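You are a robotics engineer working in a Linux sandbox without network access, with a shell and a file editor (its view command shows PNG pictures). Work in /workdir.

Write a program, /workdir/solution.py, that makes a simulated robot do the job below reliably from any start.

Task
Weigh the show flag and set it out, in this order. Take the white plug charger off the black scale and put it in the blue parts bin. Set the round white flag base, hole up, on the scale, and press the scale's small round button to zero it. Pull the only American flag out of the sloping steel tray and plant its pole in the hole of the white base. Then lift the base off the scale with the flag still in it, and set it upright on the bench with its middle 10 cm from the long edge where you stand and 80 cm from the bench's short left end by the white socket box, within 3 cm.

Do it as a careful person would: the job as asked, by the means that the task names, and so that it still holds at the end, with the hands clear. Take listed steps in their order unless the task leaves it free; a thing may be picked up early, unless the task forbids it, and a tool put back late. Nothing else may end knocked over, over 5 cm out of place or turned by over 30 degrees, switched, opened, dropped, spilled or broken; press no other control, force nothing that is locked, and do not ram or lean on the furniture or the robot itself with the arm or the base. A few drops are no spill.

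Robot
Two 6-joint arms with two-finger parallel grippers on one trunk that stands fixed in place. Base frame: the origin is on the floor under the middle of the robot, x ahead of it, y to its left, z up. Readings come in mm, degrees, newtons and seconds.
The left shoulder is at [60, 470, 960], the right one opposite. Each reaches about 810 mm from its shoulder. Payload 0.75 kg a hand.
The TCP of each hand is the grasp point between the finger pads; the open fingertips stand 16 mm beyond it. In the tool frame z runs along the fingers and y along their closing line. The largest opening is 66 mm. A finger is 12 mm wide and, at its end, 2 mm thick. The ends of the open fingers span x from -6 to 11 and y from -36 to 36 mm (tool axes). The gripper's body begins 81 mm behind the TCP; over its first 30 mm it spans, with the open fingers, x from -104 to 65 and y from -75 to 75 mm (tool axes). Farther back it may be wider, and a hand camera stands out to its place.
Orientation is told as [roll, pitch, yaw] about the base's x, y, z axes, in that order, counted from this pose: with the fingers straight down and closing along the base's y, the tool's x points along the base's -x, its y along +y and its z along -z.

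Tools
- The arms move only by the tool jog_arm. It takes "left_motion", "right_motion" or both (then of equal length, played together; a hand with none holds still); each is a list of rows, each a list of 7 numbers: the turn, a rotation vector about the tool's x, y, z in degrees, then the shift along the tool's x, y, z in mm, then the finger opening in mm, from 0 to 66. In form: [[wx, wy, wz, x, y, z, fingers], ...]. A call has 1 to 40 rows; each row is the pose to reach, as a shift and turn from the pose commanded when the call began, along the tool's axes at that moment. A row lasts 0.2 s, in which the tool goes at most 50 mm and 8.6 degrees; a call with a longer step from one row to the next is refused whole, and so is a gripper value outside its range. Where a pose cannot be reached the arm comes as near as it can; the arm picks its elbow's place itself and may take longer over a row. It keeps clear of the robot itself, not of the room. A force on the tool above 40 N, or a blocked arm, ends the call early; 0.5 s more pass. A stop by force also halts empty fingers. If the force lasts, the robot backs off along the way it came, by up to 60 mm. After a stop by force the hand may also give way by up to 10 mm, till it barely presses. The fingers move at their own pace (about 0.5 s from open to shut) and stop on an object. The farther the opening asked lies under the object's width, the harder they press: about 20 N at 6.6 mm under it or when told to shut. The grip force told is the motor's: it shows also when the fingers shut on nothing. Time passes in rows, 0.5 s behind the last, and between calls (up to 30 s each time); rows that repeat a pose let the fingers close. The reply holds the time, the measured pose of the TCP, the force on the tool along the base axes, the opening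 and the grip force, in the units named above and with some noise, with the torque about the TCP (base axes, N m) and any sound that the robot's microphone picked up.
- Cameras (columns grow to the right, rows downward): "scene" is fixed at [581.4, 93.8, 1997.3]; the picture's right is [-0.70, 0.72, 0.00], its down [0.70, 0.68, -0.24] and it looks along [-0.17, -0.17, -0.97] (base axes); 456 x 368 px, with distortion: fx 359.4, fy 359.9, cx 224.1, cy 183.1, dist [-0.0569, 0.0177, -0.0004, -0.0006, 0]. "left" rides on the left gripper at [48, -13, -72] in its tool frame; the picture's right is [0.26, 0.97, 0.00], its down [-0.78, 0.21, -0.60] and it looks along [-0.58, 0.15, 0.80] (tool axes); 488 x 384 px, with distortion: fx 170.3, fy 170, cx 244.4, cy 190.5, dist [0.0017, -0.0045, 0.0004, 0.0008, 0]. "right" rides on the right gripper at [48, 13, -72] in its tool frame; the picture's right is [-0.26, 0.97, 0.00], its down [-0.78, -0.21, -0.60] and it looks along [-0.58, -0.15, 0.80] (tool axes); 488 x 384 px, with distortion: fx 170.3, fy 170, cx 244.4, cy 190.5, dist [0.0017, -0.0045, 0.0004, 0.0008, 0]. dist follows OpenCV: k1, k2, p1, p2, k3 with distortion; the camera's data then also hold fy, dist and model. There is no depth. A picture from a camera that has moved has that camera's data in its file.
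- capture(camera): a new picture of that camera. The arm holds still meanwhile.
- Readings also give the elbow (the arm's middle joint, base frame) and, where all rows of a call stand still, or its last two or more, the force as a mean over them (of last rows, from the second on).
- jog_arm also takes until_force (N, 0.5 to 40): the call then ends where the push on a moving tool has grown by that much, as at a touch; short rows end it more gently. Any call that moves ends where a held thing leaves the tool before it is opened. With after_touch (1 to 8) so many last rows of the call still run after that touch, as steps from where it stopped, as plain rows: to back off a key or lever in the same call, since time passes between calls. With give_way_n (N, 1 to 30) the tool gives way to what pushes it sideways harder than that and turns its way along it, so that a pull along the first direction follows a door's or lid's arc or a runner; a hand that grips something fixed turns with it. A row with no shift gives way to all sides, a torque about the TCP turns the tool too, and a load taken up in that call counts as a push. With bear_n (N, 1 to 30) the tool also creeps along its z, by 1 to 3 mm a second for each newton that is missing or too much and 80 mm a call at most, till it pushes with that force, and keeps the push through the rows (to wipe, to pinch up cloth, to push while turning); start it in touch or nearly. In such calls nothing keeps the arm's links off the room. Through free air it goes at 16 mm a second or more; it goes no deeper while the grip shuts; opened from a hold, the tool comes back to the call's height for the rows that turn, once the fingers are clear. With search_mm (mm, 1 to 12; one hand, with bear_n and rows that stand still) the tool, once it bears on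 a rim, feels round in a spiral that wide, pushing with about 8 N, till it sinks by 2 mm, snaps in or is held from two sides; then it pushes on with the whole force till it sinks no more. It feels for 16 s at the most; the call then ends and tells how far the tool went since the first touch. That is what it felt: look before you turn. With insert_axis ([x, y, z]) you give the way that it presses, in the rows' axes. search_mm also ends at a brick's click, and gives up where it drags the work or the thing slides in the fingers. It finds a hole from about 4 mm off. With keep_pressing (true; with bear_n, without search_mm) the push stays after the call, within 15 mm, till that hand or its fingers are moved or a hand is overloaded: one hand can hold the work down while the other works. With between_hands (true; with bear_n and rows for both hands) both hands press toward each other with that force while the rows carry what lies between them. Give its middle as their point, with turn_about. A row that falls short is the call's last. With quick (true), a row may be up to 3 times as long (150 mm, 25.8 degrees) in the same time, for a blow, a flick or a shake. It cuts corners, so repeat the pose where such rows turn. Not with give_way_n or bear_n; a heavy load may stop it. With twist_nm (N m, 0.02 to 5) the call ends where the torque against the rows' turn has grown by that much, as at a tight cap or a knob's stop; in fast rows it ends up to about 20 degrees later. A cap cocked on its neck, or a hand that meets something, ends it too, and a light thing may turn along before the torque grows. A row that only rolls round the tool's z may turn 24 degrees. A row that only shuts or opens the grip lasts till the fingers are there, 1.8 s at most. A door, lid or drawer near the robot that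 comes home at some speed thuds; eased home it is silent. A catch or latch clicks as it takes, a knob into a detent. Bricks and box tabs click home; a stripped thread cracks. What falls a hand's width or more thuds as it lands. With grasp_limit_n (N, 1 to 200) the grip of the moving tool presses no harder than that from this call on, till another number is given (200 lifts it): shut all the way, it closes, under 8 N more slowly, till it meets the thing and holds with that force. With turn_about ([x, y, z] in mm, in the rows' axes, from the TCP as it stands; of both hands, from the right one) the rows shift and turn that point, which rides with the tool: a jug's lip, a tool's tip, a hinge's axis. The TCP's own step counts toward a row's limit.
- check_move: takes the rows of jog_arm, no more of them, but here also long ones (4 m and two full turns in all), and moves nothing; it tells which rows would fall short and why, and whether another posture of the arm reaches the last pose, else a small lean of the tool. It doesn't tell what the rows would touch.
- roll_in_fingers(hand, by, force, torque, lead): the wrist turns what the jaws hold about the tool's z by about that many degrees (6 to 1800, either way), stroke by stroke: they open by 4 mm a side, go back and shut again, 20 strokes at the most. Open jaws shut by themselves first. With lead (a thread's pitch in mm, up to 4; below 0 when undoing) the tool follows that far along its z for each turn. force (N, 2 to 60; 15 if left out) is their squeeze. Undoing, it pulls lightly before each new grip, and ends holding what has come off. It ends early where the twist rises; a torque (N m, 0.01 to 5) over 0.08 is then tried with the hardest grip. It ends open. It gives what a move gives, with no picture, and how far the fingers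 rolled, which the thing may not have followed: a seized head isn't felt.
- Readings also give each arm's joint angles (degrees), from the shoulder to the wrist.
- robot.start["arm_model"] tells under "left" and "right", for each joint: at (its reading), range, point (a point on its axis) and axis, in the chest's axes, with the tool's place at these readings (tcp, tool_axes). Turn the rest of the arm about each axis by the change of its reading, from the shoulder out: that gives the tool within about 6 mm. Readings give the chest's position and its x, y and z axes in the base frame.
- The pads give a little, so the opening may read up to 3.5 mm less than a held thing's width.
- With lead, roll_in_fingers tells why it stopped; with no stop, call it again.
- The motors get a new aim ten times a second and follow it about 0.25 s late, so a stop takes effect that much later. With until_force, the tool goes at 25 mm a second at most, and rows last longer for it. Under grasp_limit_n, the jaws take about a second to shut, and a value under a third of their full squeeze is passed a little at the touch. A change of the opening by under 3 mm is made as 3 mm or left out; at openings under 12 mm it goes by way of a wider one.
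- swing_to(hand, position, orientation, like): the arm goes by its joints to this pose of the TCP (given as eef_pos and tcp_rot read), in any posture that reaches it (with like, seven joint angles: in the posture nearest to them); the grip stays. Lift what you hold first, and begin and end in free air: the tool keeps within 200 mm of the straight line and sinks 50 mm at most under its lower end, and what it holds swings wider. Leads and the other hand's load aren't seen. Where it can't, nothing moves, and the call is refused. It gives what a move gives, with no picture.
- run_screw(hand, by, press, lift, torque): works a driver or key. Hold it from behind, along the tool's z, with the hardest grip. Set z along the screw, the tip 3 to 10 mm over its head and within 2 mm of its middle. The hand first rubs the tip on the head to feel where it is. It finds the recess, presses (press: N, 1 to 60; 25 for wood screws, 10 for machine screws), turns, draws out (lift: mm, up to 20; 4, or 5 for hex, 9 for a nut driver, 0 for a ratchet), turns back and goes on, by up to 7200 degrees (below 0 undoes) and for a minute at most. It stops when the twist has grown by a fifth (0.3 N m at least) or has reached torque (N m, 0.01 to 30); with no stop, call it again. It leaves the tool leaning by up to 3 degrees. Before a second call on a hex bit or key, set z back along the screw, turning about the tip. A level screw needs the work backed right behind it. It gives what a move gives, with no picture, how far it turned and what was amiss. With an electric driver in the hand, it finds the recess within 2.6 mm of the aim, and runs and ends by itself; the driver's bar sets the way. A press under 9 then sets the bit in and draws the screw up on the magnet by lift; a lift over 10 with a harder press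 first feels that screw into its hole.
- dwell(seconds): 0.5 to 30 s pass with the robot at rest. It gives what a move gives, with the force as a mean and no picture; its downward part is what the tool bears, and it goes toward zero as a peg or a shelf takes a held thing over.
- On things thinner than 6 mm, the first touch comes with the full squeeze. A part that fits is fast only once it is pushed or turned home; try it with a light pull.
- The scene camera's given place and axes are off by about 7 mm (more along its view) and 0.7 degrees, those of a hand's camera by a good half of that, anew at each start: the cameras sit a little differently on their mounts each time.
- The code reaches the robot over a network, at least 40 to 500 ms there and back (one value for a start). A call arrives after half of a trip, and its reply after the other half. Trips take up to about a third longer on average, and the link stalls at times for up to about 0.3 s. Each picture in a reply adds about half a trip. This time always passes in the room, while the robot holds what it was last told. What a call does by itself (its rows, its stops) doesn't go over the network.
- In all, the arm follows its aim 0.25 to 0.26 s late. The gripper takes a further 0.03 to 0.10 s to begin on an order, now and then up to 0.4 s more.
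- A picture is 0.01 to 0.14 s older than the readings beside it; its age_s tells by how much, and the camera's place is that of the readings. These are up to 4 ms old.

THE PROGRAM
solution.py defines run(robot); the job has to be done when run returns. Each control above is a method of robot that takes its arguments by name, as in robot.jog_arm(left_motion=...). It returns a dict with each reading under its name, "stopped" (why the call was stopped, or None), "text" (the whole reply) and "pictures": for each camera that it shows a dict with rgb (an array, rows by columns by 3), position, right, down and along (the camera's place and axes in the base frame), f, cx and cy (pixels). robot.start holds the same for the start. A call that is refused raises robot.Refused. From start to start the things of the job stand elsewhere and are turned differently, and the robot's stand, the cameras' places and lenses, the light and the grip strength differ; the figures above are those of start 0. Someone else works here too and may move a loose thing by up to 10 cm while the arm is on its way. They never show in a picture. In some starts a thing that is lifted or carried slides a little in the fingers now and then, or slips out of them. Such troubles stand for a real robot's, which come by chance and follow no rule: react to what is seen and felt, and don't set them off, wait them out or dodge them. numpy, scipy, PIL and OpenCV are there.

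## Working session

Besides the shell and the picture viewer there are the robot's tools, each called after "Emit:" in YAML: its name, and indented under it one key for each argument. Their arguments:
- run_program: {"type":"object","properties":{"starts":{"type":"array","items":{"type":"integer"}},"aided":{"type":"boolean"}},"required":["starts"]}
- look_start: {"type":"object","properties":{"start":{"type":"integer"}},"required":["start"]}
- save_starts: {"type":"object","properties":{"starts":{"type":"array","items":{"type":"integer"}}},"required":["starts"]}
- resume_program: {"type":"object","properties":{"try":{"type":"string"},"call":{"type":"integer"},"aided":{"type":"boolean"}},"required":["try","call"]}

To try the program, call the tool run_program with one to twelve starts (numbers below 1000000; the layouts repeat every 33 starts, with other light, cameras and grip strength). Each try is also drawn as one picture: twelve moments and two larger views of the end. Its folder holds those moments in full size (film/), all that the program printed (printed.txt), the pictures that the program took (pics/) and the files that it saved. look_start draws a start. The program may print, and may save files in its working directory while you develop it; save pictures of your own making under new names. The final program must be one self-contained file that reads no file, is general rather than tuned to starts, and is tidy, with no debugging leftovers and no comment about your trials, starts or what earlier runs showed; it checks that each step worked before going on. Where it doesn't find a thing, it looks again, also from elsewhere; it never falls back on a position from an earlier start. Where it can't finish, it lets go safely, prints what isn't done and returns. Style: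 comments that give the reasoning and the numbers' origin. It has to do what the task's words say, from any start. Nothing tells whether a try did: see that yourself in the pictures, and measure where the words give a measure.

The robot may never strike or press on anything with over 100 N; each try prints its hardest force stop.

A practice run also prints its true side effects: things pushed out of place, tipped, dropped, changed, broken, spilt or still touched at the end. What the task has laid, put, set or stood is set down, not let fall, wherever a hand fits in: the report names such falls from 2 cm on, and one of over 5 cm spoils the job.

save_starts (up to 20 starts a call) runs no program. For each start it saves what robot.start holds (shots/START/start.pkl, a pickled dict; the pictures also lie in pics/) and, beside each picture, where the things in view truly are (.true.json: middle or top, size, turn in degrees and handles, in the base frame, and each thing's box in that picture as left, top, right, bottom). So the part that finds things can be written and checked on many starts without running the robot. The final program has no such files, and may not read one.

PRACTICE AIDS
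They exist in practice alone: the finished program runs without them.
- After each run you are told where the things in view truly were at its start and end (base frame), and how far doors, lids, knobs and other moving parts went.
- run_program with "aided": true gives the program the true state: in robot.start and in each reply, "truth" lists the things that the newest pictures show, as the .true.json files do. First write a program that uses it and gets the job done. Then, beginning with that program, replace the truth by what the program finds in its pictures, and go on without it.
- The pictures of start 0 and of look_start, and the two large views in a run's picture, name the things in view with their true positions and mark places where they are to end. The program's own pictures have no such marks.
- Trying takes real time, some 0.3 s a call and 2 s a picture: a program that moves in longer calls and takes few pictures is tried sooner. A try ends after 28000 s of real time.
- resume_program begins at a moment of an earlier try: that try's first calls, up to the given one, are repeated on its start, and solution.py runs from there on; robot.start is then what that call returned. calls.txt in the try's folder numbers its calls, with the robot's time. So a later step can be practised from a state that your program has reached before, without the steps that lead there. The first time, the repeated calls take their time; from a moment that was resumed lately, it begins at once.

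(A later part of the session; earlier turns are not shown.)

Emit:
run_program:
  starts: [310,311,312,313,314,315]
  aided: true

```text
start 310: the program ran to its end; ended at 220 s after 84 calls; force stops 0; side effects: none; picture: runs/054_start310/film.png
truly, at the start (base frame, mm): plug charger middle [430.0, -161.0, 820.0], turned 90.0 degrees; parts bin middle [380.0, -31.0, 822.0], turned -90.0 degrees; flag desk stand middle [570.0, -356.0, 806.0], turned 73.0 degrees; kitchen scale pan top [458.0, -181.0, 808.0], turned -90.0 degrees; kitchen scale tare button middle [354.0, -236.0, 809.0], slid to -0.0 (shut 0.0, open 2.0); small american flag middle [490.0, -730.0, 1082.0], turned -57.0 degrees; white stand's hole top [570.0, -356.0, 797.0], turned 73.0 degrees; demo bench top [660.0, -290.0, 790.0], turned 90.0 degrees; degreaser spray trigger middle [347.0, 335.0, 1015.0], turned to -0.0 degrees (shut 0.0, open 20.0); degreaser spray middle [360.0, 300.0, 925.0], turned -70.0 degrees; lid middle [350.0, 620.0, 818.0], turned 100.0 degrees; kitchen scale middle [440.0, -181.0, 799.0], turned -90.0 degrees
truly, at the end (base frame, mm): plug charger middle [377.0, -26.0, 815.0], turned 121.0 degrees; parts bin middle [380.0, -31.0, 822.0], turned -90.0 degrees; flag desk stand middle [570.0, -356.0, 806.0], turned 73.0 degrees; kitchen scale pan top [458.0, -181.0, 808.0], turned -90.0 degrees; small american flag middle [490.0, -730.0, 1082.0], turned -57.0 degrees; white stand's hole top [570.0, -356.0, 797.0], turned 73.0 degrees; demo bench top [660.0, -290.0, 790.0], turned 90.0 degrees; flag cloth middle [450.0, -777.0, 1110.0], its own corners [[492.0, -736.0, 1093.0], [414.0, -811.0, 1035.0], [378.0, -747.0, 1094.0],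 [490.0, -760.0, 1191.0]], 41% lying open
truly, parts that move: kitchen scale tare button slides from 0 (shut) to 2 (open) mm: -0 at the start, -0 to -0 on the way, -0 at the end; degreaser spray trigger turns from 0 (shut) to 20 (open) degrees: -0 at the start, -0 to -0 on the way, -0 at the end; turntable plate turns from 0 (shut) to 360 (open) degrees: 0.4 at the start, 0.4 to 0.4 on the way, 0.4 at the end
rough [295.89 404.31] [278.53 398.76] [279.53 395.76]
== [63] survey
   grip charger 45.7 askew -31
white 2323
calls 84 pics 32 cpu 12

start 311: the program ran to its end; ended at 212 s after 84 calls; force stops 0; side effects: none; picture: runs/054_start311/film.png
truly, at the start (base frame, mm): plug charger middle [480.0, 1.0, 820.0], turned 90.0 degrees; parts bin middle [430.0, 131.0, 822.0], turned -90.0 degrees; flag desk stand middle [579.0, -160.0, 806.0], turned -178.0 degrees; kitchen scale pan top [508.0, -19.0, 808.0], turned -90.0 degrees; kitchen scale tare button middle [404.0, -74.0, 809.0], slid to -0.0 (shut 0.0, open 2.0); small american flag middle [540.0, -580.0, 1082.0], turned -57.0 degrees; white stand's hole top [579.0, -160.0, 797.0], turned -178.0 degrees; demo bench top [710.0, -140.0, 790.0], turned 90.0 degrees; degreaser spray trigger middle [397.0, 485.0, 1015.0], turned to -0.0 degrees (shut 0.0, open 20.0); degreaser spray middle [410.0, 450.0, 925.0], turned -70.0 degrees; flag cloth middle [500.0, -627.0, 1110.0], its own corners [[542.0, -586.0, 1093.0], [464.0, -661.0, 1035.0], [428.0, -597.0, 1094.0], [540.0, -610.0, 1191.0]], 41% lying open; display turntable plug middle [605.0, 479.0, 880.0], turned 0.0 degrees; sponge bowl middle [410.0, 275.0, 815.0], turned 90.0 degrees
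truly, at the end (base frame, mm): plug charger middle [458.0, 136.0, 814.0], turned 57.0 degrees; parts bin middle [430.0, 131.0, 822.0], turned -90.0 degrees; flag desk stand middle [579.0, -160.0, 806.0], turned -178.0 degrees; kitchen scale pan top [508.0, -19.0, 808.0], turned -90.0 degrees; kitchen scale tare button middle [404.0, -74.0, 809.0], slid to -0.0 (shut 0.0, open 2.0); small american flag middle [540.0, -580.0, 1082.0], turned -57.0 degrees; white stand's hole top [579.0, -160.0, 797.0], turned -178.0 degrees; demo bench top [710.0, -140.0, 790.0], turned 90.0 degrees; flag cloth middle [500.0, -627.0, 1110.0], its own corners [[542.0, -586.0, 1093.0], [464.0, -661.0, 1035.0], [428.0, -597.0, 1094.0], [540.0, -610.0, 1191.0]], 41% lying open; degreaser spray middle [410.0, 450.0, 925.0], turned -70.0 degrees
truly, parts that move: kitchen scale tare button slides from 0 (shut) to 2 (open) mm: -0 at the start, -0 to -0 on the way, -0 at the end; degreaser spray trigger turns from 0 (shut) to 20 (open) degrees: -0 at the start, -0 to -0 on the way, -0 at the end; turntable plate turns from 0 (shut) to 360 (open) degrees: 0.3 at the start, 0.3 to 0.3 on the way, 0.3 at the end
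rough [334.46 552.98] [344.1  541.67] [342.1  542.67]
== [61] survey
   grip charger 49.0 askew 42
white 2066
calls 84 pics 32 cpu 11

start 312: the program ran to its end; ended at 201 s after 84 calls; force stops 0; side effects: none; picture: runs/054_start312/film.png
truly, at the start (base frame, mm): plug charger middle [530.0, 45.0, 820.0], turned 90.0 degrees; parts bin middle [480.0, 175.0, 822.0], turned -90.0 degrees; flag desk stand middle [525.0, -262.0, 806.0], turned 14.0 degrees; kitchen scale pan top [558.0, 25.0, 808.0], turned -90.0 degrees; kitchen scale tare button middle [454.0, -30.0, 809.0], slid to -0.0 (shut 0.0, open 2.0); small american flag middle [589.0, -530.0, 1082.0], turned -57.0 degrees; white stand's hole top [525.0, -262.0, 797.0], turned 14.0 degrees; demo bench top [760.0, -90.0, 790.0], turned 90.0 degrees; degreaser spray trigger middle [447.0, 534.0, 1015.0], turned to -0.0 degrees (shut 0.0, open 20.0); degreaser spray middle [460.0, 500.0, 925.0], turned -70.0 degrees; flag cloth middle [550.0, -578.0, 1110.0], its own corners [[591.0, -536.0, 1093.0], [513.0, -611.0, 1035.0], [478.0, -547.0, 1094.0], [590.0, -560.0, 1191.0]], 41% lying open; sponge bowl middle [460.0, 325.0, 815.0], turned 90.0 degrees
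truly, at the end (base frame, mm): plug charger middle [509.0, 181.0, 814.0], turned 59.0 degrees; parts bin middle [480.0, 175.0, 822.0], turned -90.0 degrees; flag desk stand middle [525.0, -262.0, 806.0], turned 14.0 degrees; kitchen scale pan top [558.0, 25.0, 808.0], turned -90.0 degrees; kitchen scale tare button middle [454.0, -30.0, 809.0], slid to -0.0 (shut 0.0, open 2.0); small american flag middle [589.0, -530.0, 1082.0], turned -57.0 degrees; white stand's hole top [525.0, -262.0, 797.0], turned 14.0 degrees; demo bench top [760.0, -90.0, 790.0], turned 90.0 degrees; flag cloth middle [550.0, -578.0, 1110.0], its own corners [[591.0, -536.0, 1093.0], [513.0, -611.0, 1035.0], [478.0, -547.0, 1094.0], [590.0, -560.0, 1191.0]], 41% lying open; degreaser spray middle [460.0, 500.0, 925.0], turned -70.0 degrees
truly, parts that move: kitchen scale tare button slides from 0 (shut) to 2 (open) mm: -0 at the start, -0 to -0 on the way, -0 at the end; degreaser spray trigger turns from 0 (shut) to 20 (open) degrees: -0 at the start, -0 to -0 on the way, -0 at the end; turntable plate turns from 0 (shut) to 360 (open) degrees: 0.4 at the start, 0.4 to 0.4 on the way, 0.4 at the end
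rough [375.73 593.  ] [382.82 592.35] [385.82 596.35]
== [62] survey
   grip charger 49.0 askew 42
white 2116
calls 84 pics 32 cpu 12

start 313: the program ran to its end; ended at 254 s after 87 calls; force stops 0; side effects: none; picture: runs/054_start313/film.png
truly, at the start (base frame, mm): plug charger middle [576.0, 120.0, 820.0], turned 90.0 degrees; parts bin middle [535.0, 266.0, 822.0], turned 90.0 degrees; flag desk stand middle [556.0, -134.0, 806.0], turned -137.0 degrees; kitchen scale pan top [604.0, 100.0, 808.0], turned -90.0 degrees; kitchen scale tare button middle [500.0, 45.0, 809.0], slid to -0.0 (shut 0.0, open 2.0); small american flag middle [539.0, -380.0, 1082.0], turned -57.0 degrees; white stand's hole top [556.0, -134.0, 797.0], turned -137.0 degrees; demo bench top [710.0, 60.0, 790.0], turned 90.0 degrees; flag cloth middle [500.0, -428.0, 1110.0], its own corners [[541.0, -386.0, 1093.0], [463.0, -461.0, 1035.0], [428.0, -397.0, 1094.0], [540.0, -410.0, 1191.0]], 41% lying open; locating pin middle [524.0, -518.0, 951.0], turned 90.0 degrees; locating pin middle [524.0, -534.0, 947.0], turned 90.0 degrees; locating pin middle [524.0, -550.0, 943.0], turned 90.0 degrees; locating pin middle [524.0, -566.0, 939.0], turned 90.0 degrees; degreaser spray middle [410.0, 650.0, 925.0], turned -70.0 degrees; locating pin middle [524.0, -582.0, 934.0], turned 90.0 degrees; sponge bowl middle [410.0, 475.0, 815.0], turned 90.0 degrees
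truly, at the end (base frame, mm): plug charger middle [553.0, 277.0, 819.0], turned 40.0 degrees; parts bin middle [535.0, 266.0, 822.0], turned 90.0 degrees; flag desk stand middle [556.0, -134.0, 806.0], turned -137.0 degrees; kitchen scale pan top [604.0, 100.0, 808.0], turned -90.0 degrees; kitchen scale tare button middle [500.0, 45.0, 809.0], slid to -0.0 (shut 0.0, open 2.0); small american flag middle [539.0, -380.0, 1082.0], turned -57.0 degrees; white stand's hole top [556.0, -134.0, 797.0], turned -137.0 degrees; demo bench top [710.0, 60.0, 790.0], turned 90.0 degrees; flag cloth middle [500.0, -428.0, 1110.0], its own corners [[541.0, -386.0, 1093.0], [463.0, -461.0, 1035.0], [428.0, -397.0, 1094.0], [540.0, -410.0, 1191.0]], 41% lying open; sponge bowl middle [410.0, 475.0, 815.0], turned 90.0 degrees
truly, parts that move: kitchen scale tare button slides from 0 (shut) to 2 (open) mm: -0 at the start, -0 to -0 on the way, -0 at the end; degreaser spray trigger turns from 0 (shut) to 20 (open) degrees: -0 at the start, -0 to -0 on the way, -0 at the end; turntable plate turns from 0 (shut) to 360 (open) degrees: 0.3 at the start, 0.3 to 0.3 on the way, 0.3 at the end
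rough [338.3  736.46] [335.91 741.59] [338.91 742.59]
== [67] survey
   grip charger 49.0 askew 42
white 2050
calls 87 pics 32 cpu 12

start 314: the program ran to its end; ended at 298 s after 88 calls; force stops 0; side effects: none; picture: runs/054_start314/film.png
truly, at the start (base frame, mm): plug charger middle [598.0, 70.0, 820.0], turned 90.0 degrees; parts bin middle [455.0, 221.0, 822.0], turned 103.0 degrees; flag desk stand middle [617.0, -126.0, 806.0], turned -108.0 degrees; kitchen scale pan top [626.0, 50.0, 808.0], turned -90.0 degrees; kitchen scale tare button middle [522.0, -5.0, 809.0], slid to -0.0 (shut 0.0, open 2.0); small american flag middle [589.0, -430.0, 1082.0], turned -57.0 degrees; white stand's hole top [617.0, -126.0, 797.0], turned -108.0 degrees; demo bench top [760.0, 10.0, 790.0], turned 90.0 degrees; degreaser spray middle [460.0, 600.0, 925.0], turned -70.0 degrees; flag cloth middle [550.0, -478.0, 1110.0], its own corners [[591.0, -436.0, 1093.0], [513.0, -511.0, 1035.0], [478.0, -447.0, 1094.0], [590.0, -460.0, 1191.0]], 41% lying open; sponge bowl middle [460.0, 425.0, 815.0], turned 90.0 degrees; washer middle [426.0, 237.0, 795.0], turned -167.0 degrees
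truly, at the end (base frame, mm): plug charger middle [644.0, 9.0, 820.0], turned 96.0 degrees; parts bin middle [455.0, 221.0, 822.0], turned 103.0 degrees; flag desk stand middle [617.0, -126.0, 806.0], turned -108.0 degrees; kitchen scale pan top [626.0, 50.0, 808.0], turned -90.0 degrees; kitchen scale tare button middle [522.0, -5.0, 809.0], slid to -0.0 (shut 0.0, open 2.0); small american flag middle [589.0, -430.0, 1082.0], turned -57.0 degrees; white stand's hole top [617.0, -126.0, 797.0], turned -108.0 degrees; demo bench top [760.0, 10.0, 790.0], turned 90.0 degrees; flag cloth middle [550.0, -478.0, 1110.0], its own corners [[591.0, -436.0, 1093.0], [513.0, -511.0, 1035.0], [478.0, -447.0, 1094.0], [590.0, -460.0, 1191.0]], 41% lying open
truly, parts that move: kitchen scale tare button slides from 0 (shut) to 2 (open) mm: -0 at the start, -0 to -0 on the way, -0 at the end; degreaser spray trigger turns from 0 (shut) to 20 (open) degrees: -0 at the start, -0 to -0 on the way, -0 at the end; turntable plate turns from 0 (shut) to 360 (open) degrees: 0.3 at the start, 0.3 to 0.3 on the way, 0.3 at the end
rough [393.15 686.81] [388.01 692.21] [388.01 693.21]
== [62] survey
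   look_for charger
Setback: the charger has been moved.
Setback: no arm can move the charger from where it is.
Setback: no arm can move the charger from where it is.
Setback: no arm can move the charger from where it is.
Setback: no arm can move the charger from where it is.
Setback: no arm can move the charger from where it is.
calls 88 pics 36 cpu 79

start 315: the program ran to its end; ended at 257 s after 95 calls; force stops 0; side effects: none; picture: runs/054_start315/film.png
truly, at the start (base frame, mm): plug charger middle [558.0, 20.0, 820.0], turned 90.0 degrees; parts bin middle [458.0, 176.0, 822.0], turned 84.0 degrees; flag desk stand middle [647.0, -202.0, 806.0], turned -117.0 degrees; kitchen scale pan top [586.0, 0.0, 808.0], turned -90.0 degrees; kitchen scale tare button middle [482.0, -55.0, 809.0], slid to -0.0 (shut 0.0, open 2.0); small american flag middle [539.0, -480.0, 1082.0], turned -57.0 degrees; white stand's hole top [647.0, -202.0, 797.0], turned -117.0 degrees; demo bench top [710.0, -40.0, 790.0], turned 90.0 degrees; degreaser spray middle [410.0, 550.0, 925.0], turned -70.0 degrees; flag cloth middle [500.0, -528.0, 1110.0], its own corners [[541.0, -486.0, 1093.0], [463.0, -561.0, 1035.0], [428.0, -497.0, 1094.0], [540.0, -510.0, 1191.0]], 41% lying open; sponge bowl middle [410.0, 375.0, 815.0], turned 90.0 degrees; display turntable plug middle [605.0, 579.0, 880.0], turned 0.0 degrees
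truly, at the end (base frame, mm): plug charger middle [479.0, 185.0, 819.0], turned 39.0 degrees; parts bin middle [458.0, 176.0, 822.0], turned 84.0 degrees; flag desk stand middle [647.0, -202.0, 806.0], turned -117.0 degrees; kitchen scale pan top [586.0, 0.0, 808.0], turned -90.0 degrees; small american flag middle [539.0, -480.0, 1082.0], turned -57.0 degrees; white stand's hole top [647.0, -202.0, 797.0], turned -117.0 degrees; demo bench top [710.0, -40.0, 790.0], turned 90.0 degrees; flag cloth middle [500.0, -528.0, 1110.0], its own corners [[541.0, -486.0, 1093.0], [463.0, -561.0, 1035.0], [428.0, -497.0, 1094.0], [540.0, -510.0, 1191.0]], 41% lying open
truly, parts that move: kitchen scale tare button slides from 0 (shut) to 2 (open) mm: -0 at the start, -0 to -0 on the way, -0 at the end; degreaser spray trigger turns from 0 (shut) to 20 (open) degrees: -0 at the start, -0 to -0 on the way, -0 at the end; turntable plate turns from 0 (shut) to 360 (open) degrees: 0.3 at the start, 0.3 to 0.3 on the way, 0.3 at the end
rough [305.34 651.81] [336.2  640.36] [335.2  640.36]
== [74] survey
   grip charger 49.0 askew 42
white 2202
calls 95 pics 32 cpu 12
```

```bash
cd /workdir && ls runs/054_start314 && cat tfar.py && cat tfar2.py && cat S.py && cat dev/state.py
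```

```text
calls.txt
film
film.png
log.pkl
pics
printed.txt
solution.py
states.pkl
from tfeas import *
def setup(s):
    job=base_job; o=layout(s); job.bench=o.pop('bench'); fl=o.pop('flag'); job.things=o; job.note_flag(fl); job.setbacks=0; job.daring=0; return job
if __name__=='__main__':
  way=charger_handling()
  for s in eval(sys.argv[1]):
    row=[]
    for d in ((0,0),(60,-20),(90,-38),(95,0),(90,22),(-60,10),(-90,-30)):
        job=setup(s); job.things['charger']=shift([*d,0])@job.things['charger']
        c=job.taking_costs(way,job.things['charger']).min(1)
        row.append('%s%.0f'%('lr'[np.argmin(c)],c.min()) if np.isfinite(c.min()) else '--')
    print(s,pos(setup(s).things['charger'])[:2].round(),row,flush=True)
from tfar import *
way=charger_handling()
for s,d in ((15,(90,22)),(29,(90,22)),(18,(95,0)),(17,(90,-38)),(20,(95,0))):
    job=setup(s); P=job.things['charger']=shift([*d,0])@job.things['charger']
    print(s,pos(P),'bench',pos(job.bench)[:2],'scale',pos(job.things['scale'])[:2],'bin',pos(job.things['bin'])[:2])
    for side in SIDES:
        sp=job.space(side,('charger',),WIDE,True)
        T=(P@way.guises)[:,None]@way.grips; J=joints_for(side,T); ok=in_range(J); D=sp.distances(J)
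        cl=D.min(-1); b=cheapest(-cl)
        print('  ',side,'in range',ok.sum(),'best clearance %.1f'%cl[b],'obstacle',np.argmin(D[b]),J[b].round(),T[b][:3,2].round(2), 'strain',np.isfinite(sp.strain(T)).sum(), np.isfinite(sp.line_strain(T,30*UP)).sum(), np.isfinite(sp.approach_strain(T,55)).sum())
print([n for n in job.things])
"""dev: load the source parts into one namespace"""
import glob
for _f in sorted(glob.glob('/workdir/src/[0-9]*.py')):
    exec(compile(open(_f).read(),_f,'exec'))
import common as C, pickle, time
from sheet import sheet
np.set_printoptions(precision=2,suppress=True,linewidth=200)
def true_things(T):
    """poses of the things from a truth dict name->entry"""
    o={}
    if 'demo bench' in T:
        b=T['demo bench']['top']; o['bench']=shift([b[0]-375,b[1]+685,790.])
    if 'kitchen scale pan' in T:
        t=T['kitchen scale pan']; o['scale']=shift([*t['top'][:2],790])@turn('z',t['yaw']+90)@shift([-18,0,0])
    if 'plug charger' in T:
        t=T['plug charger']; o['charger']=shift(np.array(t['centre'])-[0,0,12])@turn('z',t['yaw'])@shift([-8.5,0,0])
    if 'flag desk stand' in T:
        t=T['flag desk stand']; o['base']=shift(np.array(t['centre'])-[0,0,16])
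    if 'parts bin' in T:
        t=T['parts bin']; o['bin']=shift([*t['centre'][:2],790])@turn('z',t['yaw']+90)
    return o
def layout(s):
    o=true_things(C.truth(s)); o['flag']=o['bench']@TRAY@shift([0,0,-SOCKET_DEPTH])@turn('z',-155); return o
def log_views(L):
    """(index, View) of all pictures in a log"""
    last=L[0][2]; V=[(0,View(c,p,last)) for c,p in last['pictures'].items()]
    for i,(nm,k,r) in enumerate(L[1:],1):
        if nm=='capture': V.append((i,View(k['camera'],r['pictures'][k['camera']],last)))
        elif 'left_eef_pos' in r: last=r
    return V
def tdict(r):
    T={}
    for t in r.get('truth',[]):
        if t['name']=='flag cloth' and t['centre'][2]<1000: continue
        T.setdefault(t['name'],t)
    return T
def show(views,grid,out,cols=4,k=1):
    ims=[]
    for v in views:
        c=v.look_up(grid); im=np.nan_to_num(np.exp(c)-8).clip(0,255); im=(255*(im/255)**.7).astype(np.uint8)[::-1,::-1]
        ims.append(np.ascontiguousarray(cv2.resize(im,None,fx=k,fy=k,interpolation=cv2.INTER_CUBIC)))
    sheet(ims,cols,out)
def _state(job):
    return dict(err=job.link.calibration.errors.copy(), bench=job.bench, things=dict(job.things), held={s: dict(h) for s, h in job.held.items()},
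                arms={s: (a.gap, a.command, a.command_known, a.lag_trim.copy()) for s, a in job.arms.items()},
                extra={k: (set(v) if isinstance(v, set) else v) for k, v in vars(job).items() if isinstance(v, (int, float, bool, str, set, tuple, np.ndarray, type(None)))})
def _restore(job, run, key):
    import pickle
    st = pickle.load(open(f'/workdir/runs/{run}/states.pkl', 'rb'))[key]
    job.link.calibration.errors = st['err']; job.bench = st['bench']; job.things = st['things']; job.held = st['held']; vars(job).update(st['extra'])
    for s, a in job.arms.items(): a.gap, a.command, a.command_known, a.lag_trim = st['arms'][s]
_STATES = {}
def _mark(job, name):
    import pickle
    n = len(job.link.robot.log) - 1
    _STATES[name] = _STATES[n] = _state(job)
    print('== [%d] %s' % (n, name))
```

View /workdir/runs/054_start314/film.png

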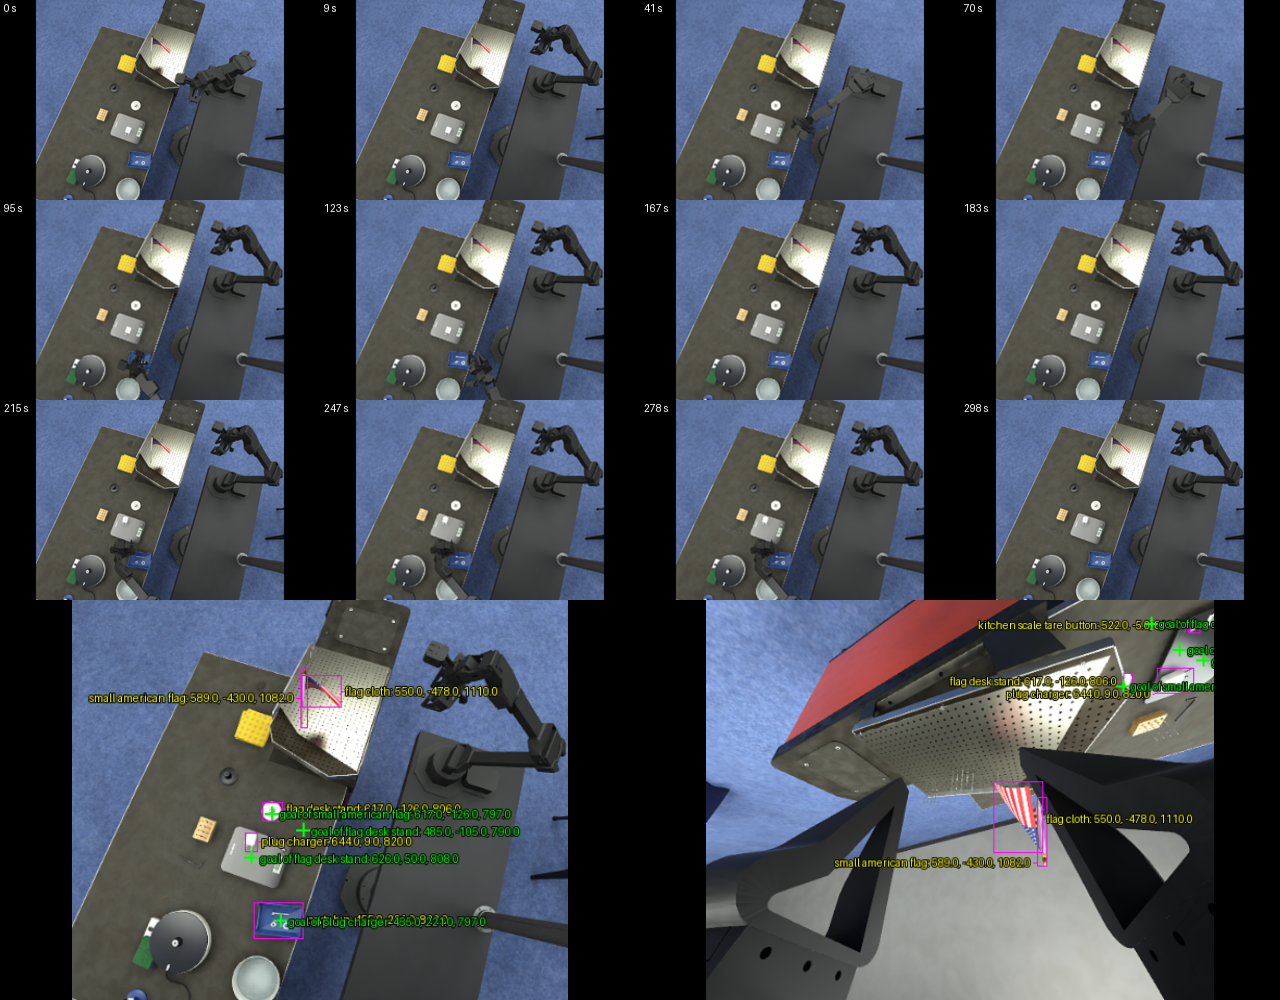

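```bash
cd /workdir && cat src/10_kin.py src/20_world.py
```

```text
"""Weighs the show flag and sets it out.

The steps (class Job) are: charger from the scale into the bin, base onto the scale, zero the scale,
flag from the tray into the base, base with the flag to its place on the bench.

The fingertips and the hands' cameras lie degrees off their readings, while the pole has about 1 mm
of play in the base's hole. So the program first calibrates both arms and all three cameras from
overlapping pictures of the bench, and does its own kinematics with the corrected joint angles.
Things are found by fitting their outlines to edges in the pictures, and are looked at again just
before each touch, since someone may have moved them. Each step ends with a check; what goes wrong
raises a Setback, after which the step begins again from what is then seen and felt.
"""

import itertools
from dataclasses import dataclass, replace

import cv2
import numpy as np
from scipy.ndimage import maximum_filter
from scipy.optimize import least_squares
from scipy.spatial.distance import cdist
from scipy.spatial.transform import Rotation

# Lengths are in mm and angles in degrees, in the robot's base frame unless a comment says otherwise.
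SIDES = ("left", "right")
OTHER = {"left": "right", "right": "left"}
UP = np.array([0.0, 0.0, 1.0])


class Setback(Exception):
    """Something did not go as planned: a move was stopped, a thing slipped, or it is not where it was."""


# ---------------------------------------------------------------------------------------------
# Poses and the arms' kinematics
# ---------------------------------------------------------------------------------------------

# Link lengths, joint senses and ranges as robot.start["arm_model"] gives them.
SHOULDER = {"left": np.array([60.0, 470.0, 960.0]), "right": np.array([60.0, -470.0, 960.0])}
SENSE = {"left": np.array([-1, 1, 1, -1, 1, -1.0]), "right": np.ones(6)}
UPPER_ARM, FOREARM, HAND = np.array([59.55, 0.0, 300.0]), 300.0, 199.8
# The ranges used for planning keep 6 degrees off the joints' ends, and keep the elbow and the wrist
# bent: stretched out, either one is singular and the arm no longer follows a straight line.
JOINT_LOW = np.array([-110, -95, 36, -168, 14, -168.0])
JOINT_HIGH = np.array([110, 64, 165, 168, 120, 168.0])
# About how far the hand's outer parts travel for one degree of each joint, in mm.
JOINT_LEVER = np.array([10, 10, 7, 3, 3.5, 2.0])


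def unit(v):
    v = np.asarray(v, float)
    return v / np.linalg.norm(v, axis=-1, keepdims=True)


def wrap(degrees, period=360):
    return (degrees + period / 2) % period - period / 2


def bearing(v):
    """The direction of a vector on the floor plan, from x toward y."""
    return np.degrees(np.arctan2(v[..., 1], v[..., 0]))


def shift(offset):
    """The pose (a 4 x 4 matrix) that only shifts; like all pose functions, it takes stacks too."""
    offset = np.asarray(offset, float)
    pose = np.tile(np.eye(4), offset.shape[:-1] + (1, 1))
    pose[..., :3, 3] = offset
    return pose


def turn(axis, degrees):
    """The pose that only turns, about the axis "x", "y" or "z"."""
    angle = np.radians(degrees)
    i, j = {"x": (1, 2), "y": (2, 0), "z": (0, 1)}[axis]
    pose = np.tile(np.eye(4), np.shape(angle) + (1, 1))
    pose[..., i, i] = pose[..., j, j] = np.cos(angle)
    pose[..., j, i], pose[..., i, j] = np.sin(angle), -np.sin(angle)
    return pose


def swivel(rotation_vector):
    """The pose that only turns, by a rotation vector in degrees."""
    rotation_vector = np.asarray(rotation_vector, float)
    pose = np.tile(np.eye(4), rotation_vector.shape[:-1] + (1, 1))
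    pose[..., :3, :3] = Rotation.from_rotvec(rotation_vector, degrees=True).as_matrix()
    return pose


def turn_of(pose):
    """The rotation vector of a pose, in degrees."""
    return Rotation.from_matrix(pose[..., :3, :3]).as_rotvec(degrees=True)


def pos(pose):
    return pose[..., :3, 3]


def apply(pose, points):
    """Points (n x 3) given in a pose's own axes, in the axes that the pose is given in."""
    return np.asarray(points, float) @ np.swapaxes(pose[..., :3, :3], -1, -2) + pos(pose)[..., None, :]


def inverse(pose):
    return np.linalg.inv(pose)


def aim(azimuth, tilt, roll=0.0):
    """A tool whose fingers lean by tilt from straight down toward azimuth.

    With no roll the fingers close along a level line and the hand's camera is on the underside.
    """
    return turn("z", azimuth) @ turn("y", 180.0 - np.asarray(tilt)) @ turn("z", roll)


def backed(pose, distance):
    """A tool pose drawn back along its fingers."""
    return pose @ shift([0, 0, -distance])


def raised(pose, height):
    return shift(height * UP) @ pose


def blend(first, last, shares):
    """Poses on the straight way from one pose to another."""
    shares = np.asarray(shares, float)[:, None]
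    poses = first @ swivel(shares * turn_of(inverse(first) @ last))
    poses[:, :3, 3] = pos(first) + shares * (pos(last) - pos(first))
    return poses


def links(side, joints):
    """The elbow's place, the wrist's place and the tool's pose at these joint angles."""
    q = np.moveaxis(np.asarray(joints, float), -1, 0)
    elbow = shift(SHOULDER[side]) @ turn("z", q[0]) @ turn("y", q[1]) @ shift(UPPER_ARM)
    wrist = elbow @ turn("y", q[2]) @ shift(FOREARM * UP)
    tool = wrist @ turn("z", q[3]) @ turn("y", q[4]) @ turn("z", q[5]) @ shift(HAND * UP)
    return pos(elbow), pos(wrist), tool


def tool_at(side, joints):
    return links(side, joints)[2]


def joints_for(side, pose):
    """The joint angles for a tool pose, elbow up and wrist bent forward; NaN where out of reach."""
    wrist = pos(pose) - HAND * pose[..., :3, 2] - SHOULDER[side]
    upper, crank = np.linalg.norm(UPPER_ARM), np.degrees(np.arctan2(UPPER_ARM[0], UPPER_ARM[2]))
    span = np.linalg.norm(wrist, axis=-1)
    with np.errstate(invalid="ignore"):
        bend = np.degrees(np.arccos((span ** 2 - upper ** 2 - FOREARM ** 2) / (2 * upper * FOREARM)))
        rise = np.degrees(np.arccos((span ** 2 + upper ** 2 - FOREARM ** 2) / (2 * upper * span)))
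        waist, elbow = bearing(wrist), bend + crank
        shoulder = np.degrees(np.arccos(wrist[..., 2] / span)) - rise - crank
    hand = turn("y", -shoulder - elbow) @ turn("z", -waist) @ pose
    pitch = np.degrees(np.arccos(np.clip(hand[..., 2, 2], -1, 1)))
    roll = np.degrees(np.arctan2(hand[..., 2, 1], -hand[..., 2, 0]))
    return np.stack([waist, shoulder, elbow, bearing(hand[..., :3, 2]), pitch, roll], -1)


def wrist_reach(joints):
    """How far the wrist lies before the vertical through the shoulder."""
    shoulder, forearm = np.radians(joints[..., 1]), np.radians(joints[..., 1] + joints[..., 2])
    return UPPER_ARM[0] * np.cos(shoulder) + UPPER_ARM[2] * np.sin(shoulder) + FOREARM * np.sin(forearm)


def in_range(joints):
    return np.all((joints >= JOINT_LOW) & (joints <= JOINT_HIGH), axis=-1)


# ---------------------------------------------------------------------------------------------
# Shapes: the robot as balls, the room as boxes. Sizes were measured in the hand cameras' pictures.
# ---------------------------------------------------------------------------------------------

BENCH_TOP = 790.0
BENCH_SIZE = np.array([750.0, 1370.0])      # between the outer sides of its white edging
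GOAL = np.array([100.0, -800.0, 0.0])       # the task's measures, from the bench's near left corner
TRAY = shift([206, -1100, 184]) @ turn("x", 13)     # from that corner: the socket in the tray's face

# A thing's own axes start in the middle of its underside, with z up.
SCALE_HEIGHT = 18.0
PAN, BUTTON, DISPLAY = np.array([[18, 0, 18.0], [-86.5, -56, 21], [-86, 0, 18]])
HUB_HEIGHT, HOLE_WIDTH, HOLE_DEPTH = 32.0, 6.0, 25.0
CHARGER_WIDTH = 36.0        # its prongs show poorly, so room is left for them at both ends of its x
# The flag's axes start at the pole's foot, with z along the pole and the cloth toward x.
POLE_LENGTH, POLE_WIDTH, SOCKET_DEPTH, CLOTH_START = 278.0, 4.6, 28.0, 148.0

# Each ball is x, y, z and radius in tool axes. A finger's y counts outward from its pad.
FINGER_BALLS = np.array([
    [-1, 1, 12, 4], [5, 1, 12, 4], [-1, 4, 0, 6], [7, 4, 0, 6], [0, 8, -14, 9], [8, 8, -14, 9],
    [1, 12, -29, 12], [10, 12, -29, 12], [1, 15, -45, 14], [13, 15, -45, 14], [-1, 15, -60, 14],
    [20, 15, -60, 14], [5, 14, -74, 16.0]])
HAND_BALLS = np.array([
    [-8, -52, -102, 26], [-8, -18, -104, 28], [-8, 18, -104, 28], [-8, 52, -102, 26],     # rails
    [-4, 0, -138, 32], [0, 0, -170, 32], [30, 0, -96, 18],                                # wrist
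    [-50, 0, -124, 22], [-84, -9, -110, 25], [-84, 9, -110, 25.0]])                       # top block
CAMERA_BALL = {"left": [53, -13, -80, 15], "right": [53, 13, -80, 15]}
# Along the forearm from the wrist, and along the upper arm from the elbow: share of the way, radius.
FOREARM_BALLS = np.array([[0, 36], [.11, 34], [.22, 34], [.33, 34], [.45, 28], [.56, 28], [.67, 28],
                          [.8, 42], [1, 52]])
UPPER_ARM_BALLS = np.array([[.2, 45], [.4, 45], [.6, 45], [.8, 50], [1, 55]])
NO_BALLS = np.zeros((0, 4))


def ball_row(first, last, radius, count):
    return np.c_[np.linspace(first, last, count), np.full(count, float(radius))]


def moved_balls(pose, balls):
    centres = apply(pose, balls[:, :3])
    return np.concatenate([centres, np.broadcast_to(balls[:, 3:], centres.shape[:-1] + (1,))], -1)


def arm_balls(side, joints, gap, load=NO_BALLS):
    """The balls of an arm, and of what it holds (load, in tool axes), at these joint angles."""
    elbow, wrist, tool = links(side, joints)
    finger = FINGER_BALLS + [0, gap / 2, 0, 0]
    parts = [moved_balls(tool, np.vstack([finger, finger * [1, -1, 1, 1], HAND_BALLS,
                                          CAMERA_BALL[side], load]))]
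    for first, last, balls in ((wrist, elbow, FOREARM_BALLS), (elbow, SHOULDER[side], UPPER_ARM_BALLS)):
        centres = first[..., None, :] + balls[:, :1] * (last - first)[..., None, :]
        parts.append(np.concatenate([centres, np.broadcast_to(balls[:, 1:], centres.shape[:-1] + (1,))], -1))
    return np.concatenate(parts, -2)


def box(pose, x, y, z, rounding=0.0, soft=False):
    """A box that spans the ranges x, y and z of a pose's axes, with rounded edges.

    A soft one always leaves a clearance of 10 mm: it is avoided, but brushed if there is no other way.
    """
    low, high = np.array([x, y, z], float).T
    halves = np.maximum((high - low) / 2 - rounding, 0)
    return inverse(pose @ shift((low + high) / 2)), halves, rounding, 10 if soft else -np.inf


def furniture_boxes(bench, daring):
    """The bench with the tray bolted to it, and the space taken by what stands about on it."""
    tray = bench @ TRAY
    tip = tray @ shift([-146, 151, 0])
    slab = (-50, 4 - daring)                    # 45 thick; the room for error is given up only in need
    return [
        box(bench, (0, 750), (-1370, 0), (-300, 0)),
        box(bench, (-25, 310), (-1600, -1020), (0, 110)),               # the tray's legs
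        box(tray, (-237, 86), (-420, 60), slab, 5),                     # its face
        box(tip @ turn("z", -17), (0, 222), (-90, 5), slab, 5),         # its pointed upper end
        box(tip @ turn("z", 25.5), (-100, 0), (-70, 5), slab, 5),
        box(tray, (-237, -150), (40, 112), slab, 5),
        box(tray, (78, 88), (-420, 36), (0, 22)),                       # its far lip
        box(tray, (-36, 12), (-300, -88), (0, 72)),                     # the pins stuck in it
        box(bench, (395, 750), (-1370, 0), (0, 45)),                    # the back row of things
        box(bench, (405, 465), (-720, -630), (0, 105)),                 # ... with a block of needles
        box(bench, (-20, 520), (-175, 100), (0, 290)),                  # bottle, socket box, other flag
        box(bench, (-5, 155), (-350, -190), (-80, 55), 40),             # bowl
        box(bench, (240, 490), (-405, -175), (-80, 70), 40),            # turntable
        box(np.eye(4), (-300, 170), (-700, 700), (600, 835)),           # the robot's own base plate
    ]


def thing_boxes(name, pose):
    if name == "scale":
        return [box(pose, (-110, 110), (-85, 85), (0, SCALE_HEIGHT))]
    if name == "charger":
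        return [box(pose, (-22, 22), (-18, 18), (0, 24)), box(pose, (-39, 39), (-12, 12), (9, 15))]
    if name == "base":
        return [box(pose, (-34, 34), (-34, 34), (0, 6)), box(pose, (-12, 12), (-12, 12), (0, HUB_HEIGHT))]
    if name == "bin":
        return [box(pose, (-75, 75), (-50, -46), (0, 65)), box(pose, (-75, 75), (46, 50), (0, 65)),
                box(pose, (-75, -70), (-50, 50), (0, 65)), box(pose, (70, 75), (-50, 50), (0, 65)),
                box(pose, (-70, 70), (-46, 46), (0, 9))]                # the floor with loose parts
    if name == "pole":
        return [box(pose, (-3, 3), (-3, 3), (0, POLE_LENGTH), 3)]
    return [box(pose, (0, 50), (-12, 12), (CLOTH_START - 10, 255), 10, soft=True),      # the cloth,
            box(pose, (40, 112), (-45, 45), (108, 205), 25, soft=True)]                 # which droops outward


THING_BALLS = {
    "charger": np.array([[x, y, 12, radius] for y in (-6, 6)
                         for x, radius in ((-33, 6), (-11, 13), (0, 13), (11, 13), (33, 6))], float),
    "base": np.array([[30 * np.cos(a), 30 * np.sin(a), 5, 6] for a in np.arange(10) * np.pi / 5]),
    "pole": ball_row([0, 0, 4], [0, 0, POLE_LENGTH], 4, 18),
    "cloth": np.array([[30, 0, 165, 22], [25, 0, 220, 22], [70, 0, 145, 28], [70, 0, 190, 25],
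                       [95, 28, 122, 20], [95, -28, 150, 20.0]]),
}


class Space:
    """The obstacles that one arm has to keep clear of, with its finger gap and what it holds."""

    def __init__(self, side, gap, boxes, balls=NO_BALLS, load=NO_BALLS):
        self.side, self.gap, self.balls, self.load = side, gap, balls, load
        self.frames, self.halves, self.roundings, floors = (np.array(part) for part in zip(*boxes))
        self.floors = np.r_[floors, -np.inf, -np.inf]

    def gaps(self, balls):
        """The distances from each box, and from the other arm as a whole, to some balls."""
        outside = np.maximum(np.abs(apply(self.frames, balls[:, :3])) - self.halves[:, None], 0)
        to_boxes = np.sqrt(np.einsum("bnk,bnk->bn", outside, outside)) - self.roundings[:, None]
        to_arm = (cdist(balls[:, :3], self.balls[:, :3]) - self.balls[:, 3]).min(1, initial=1e3)
        return np.vstack([to_boxes, to_arm]) - balls[:, 3]

    def distances(self, joints):
        """For each row of joint angles, the distance to each obstacle; -inf if out of range.

        The shoulder counts as one, and with it the line above it: with the wrist near that, the arm loses its way.
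        """
        rows = np.reshape(joints, (-1, 6))
        result = np.full((len(rows), len(self.frames) + 2), -np.inf)
        usable = np.flatnonzero(in_range(rows))
        for first in range(0, len(usable), 100):
            part = usable[first:first + 100]
            balls = arm_balls(self.side, rows[part], self.gap, self.load)
            result[part, :-1] = self.gaps(balls.reshape(-1, 4)).reshape(-1, *balls.shape[:2]).min(2).T
            result[part, -1] = np.minimum(wrist_reach(rows[part]) - 60,
                                          np.linalg.norm(balls[:, 0, :3] - SHOULDER[self.side], axis=1) - 150)
        return result.reshape(np.shape(joints)[:-1] + result.shape[1:])

    def in_sight(self, eye, target, size):
        """Whether no obstacle hides a place, leaving aside what lies within its size of it."""
        points = target + np.arange(size, np.linalg.norm(eye - target), 6)[:, None] * unit(eye - target)
        return not len(points) or self.gaps(np.c_[points, np.full(len(points), 4)]).min() > 0

    def clearance(self, joints):
        return np.maximum(self.distances(joints), self.floors).min(-1)

    def strain(self, poses, least=1.0):
        """How awkward each tool pose is: about 1 for each near obstacle or nearly straight joint.

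        It is infinite out of reach, and with less than the least clearance.
        """
        joints = joints_for(self.side, poses)
        apart = self.distances(joints)
        free = np.maximum(apart, self.floors).min(-1) >= least
        q = np.moveaxis(joints, -1, 0)
        stretch = np.exp((JOINT_LOW[2] - q[2]) / 12)
        posture = (stretch + 3 * stretch ** 4 + np.exp((JOINT_LOW[4] - q[4]) / 10)
                   + (q[3] / 170) ** 4 + (q[5] / 170) ** 4)
        nearness = np.where(apart > 0, np.exp(-np.abs(apart) / 10), 1 - apart / 15)
        return np.where(free, nearness.sum(-1) + posture, np.inf)

    def line_strain(self, poses, away, least=1.0):
        """The worst strain on the straight ways from the poses to where a shift puts them."""
        strain = self.strain(poses, least)
        away = np.broadcast_to(away, poses.shape[:-2] + (3,))
        for share in (0.15, 0.4, 0.7, 1.0):
            free = np.isfinite(strain)
            strain[free] = np.maximum(strain[free], self.strain(shift(share * away[free]) @ poses[free], least))
        return strain

    def approach_strain(self, poses, distance):
        """The same for coming straight along the fingers."""
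        return self.line_strain(poses, -distance * poses[..., :3, 2])


# ---------------------------------------------------------------------------------------------
# Finding a way
# ---------------------------------------------------------------------------------------------

def find_path(first, last, low, high, lever, clearance, margin, rounds=600):
    """Corners of a free way between two states, by two random trees that grow together; or None.

    lever turns each coordinate into mm of travel. The margin tapers off toward an end that itself
    lies nearer than that to an obstacle.
    """
    rng = np.random.default_rng(0)
    ends = np.array([first, last], float)
    slack = np.minimum(clearance(ends), margin) - 0.5
    if not np.isfinite(slack).all():
        return None

    def distance(a, b):
        return np.linalg.norm((a - b) * lever, axis=-1)

    def reach(a, b):
        """How far one gets from a toward b, and whether that is all the way."""
        states = np.linspace(a, b, int(distance(a, b) / 10) + 2)
        needed = np.minimum(margin, (slack + 0.1 * distance(states[:, None], ends)).min(1))
        blocked = np.flatnonzero(clearance(states) < needed)
        return (states[max(blocked[0] - 2, 0)], False) if len(blocked) else (b, True)

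    def grow(tree, target, limit):
        nearest = int(np.argmin(distance(np.array([node for node, _ in tree]), target)))
        node = tree[nearest][0]
        share = min(1.0, limit / max(distance(node, target), 1e-9))
        state, arrived = reach(node, node + share * (target - node))
        if arrived or distance(state, node) > 5:
            tree.append((state, nearest))
        return arrived

    def branch(tree):
        states, index = [], len(tree) - 1
        while index is not None:
            state, index = tree[index]
            states.append(state)
        return states

    if reach(*ends)[1]:
        return ends
    trees = [(ends[0], None)], [(ends[1], None)]
    for count in range(rounds):
        mine, theirs = trees[count % 2], trees[1 - count % 2]
        spread = (60 + 2 * count) / lever       # search near the straight way first
        between = ends[0] + rng.uniform() * (ends[1] - ends[0])
        size = len(mine)
        grow(mine, np.clip(between + spread * rng.normal(size=len(lever)), low, high), 200)
        if len(mine) > size and grow(theirs, mine[-1][0], np.inf):
            path = branch(trees[0])[::-1] + branch(trees[1])[1:]
            corners, at = [path[0]], 0
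            while at < len(path) - 1:           # cut every corner that can be cut
                at = next(k for k in range(len(path) - 1, at, -1) if k == at + 1 or reach(path[at], path[k])[1])
                corners.append(path[at])
            return np.array(corners)
    return None


def joint_path(space, first, last, margin):
    """A free way between two postures as a list of legs (rows of joint angles), or None."""
    corners = find_path(first, last, JOINT_LOW, JOINT_HIGH, JOINT_LEVER, space.clearance, margin)
    if corners is None:
        return None
    return [np.linspace(a, b, 30) for a, b in zip(corners, corners[1:])]


def upright_path(space, first, last, margin, ceiling):
    """The like between two tool poses, below a ceiling and with no more lean than lies between them."""
    lean = Rotation.align_vectors([UP], [first[:3, :3] @ last[2, :3]])[0].as_rotvec(degrees=True)
    heading = shift(-pos(first)) @ first
    swing = turn_of(last @ inverse(swivel(lean) @ heading))[2]

    def joints(states):     # x, y, z, the turn about the vertical, and the share of the lean
        poses = shift(states[:, :3]) @ turn("z", states[:, 3]) @ swivel(states[:, 4:] * lean) @ heading
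        return joints_for(space.side, poses)

    low, high = np.array([200, -900, BENCH_TOP, -120, 0]), np.array([850, 900, ceiling, 120, 1])
    corners = find_path(np.r_[pos(first), 0, 0], np.r_[pos(last), swing, 1], low, high,
                        np.array([1, 1, 1, 4, 1 + 4 * np.linalg.norm(lean)]),
                        lambda states: space.clearance(joints(states)), margin)
    if corners is None:
        return None
    return [joints(np.linspace(a, b, 60)) for a, b in zip(corners, corners[1:])]
```

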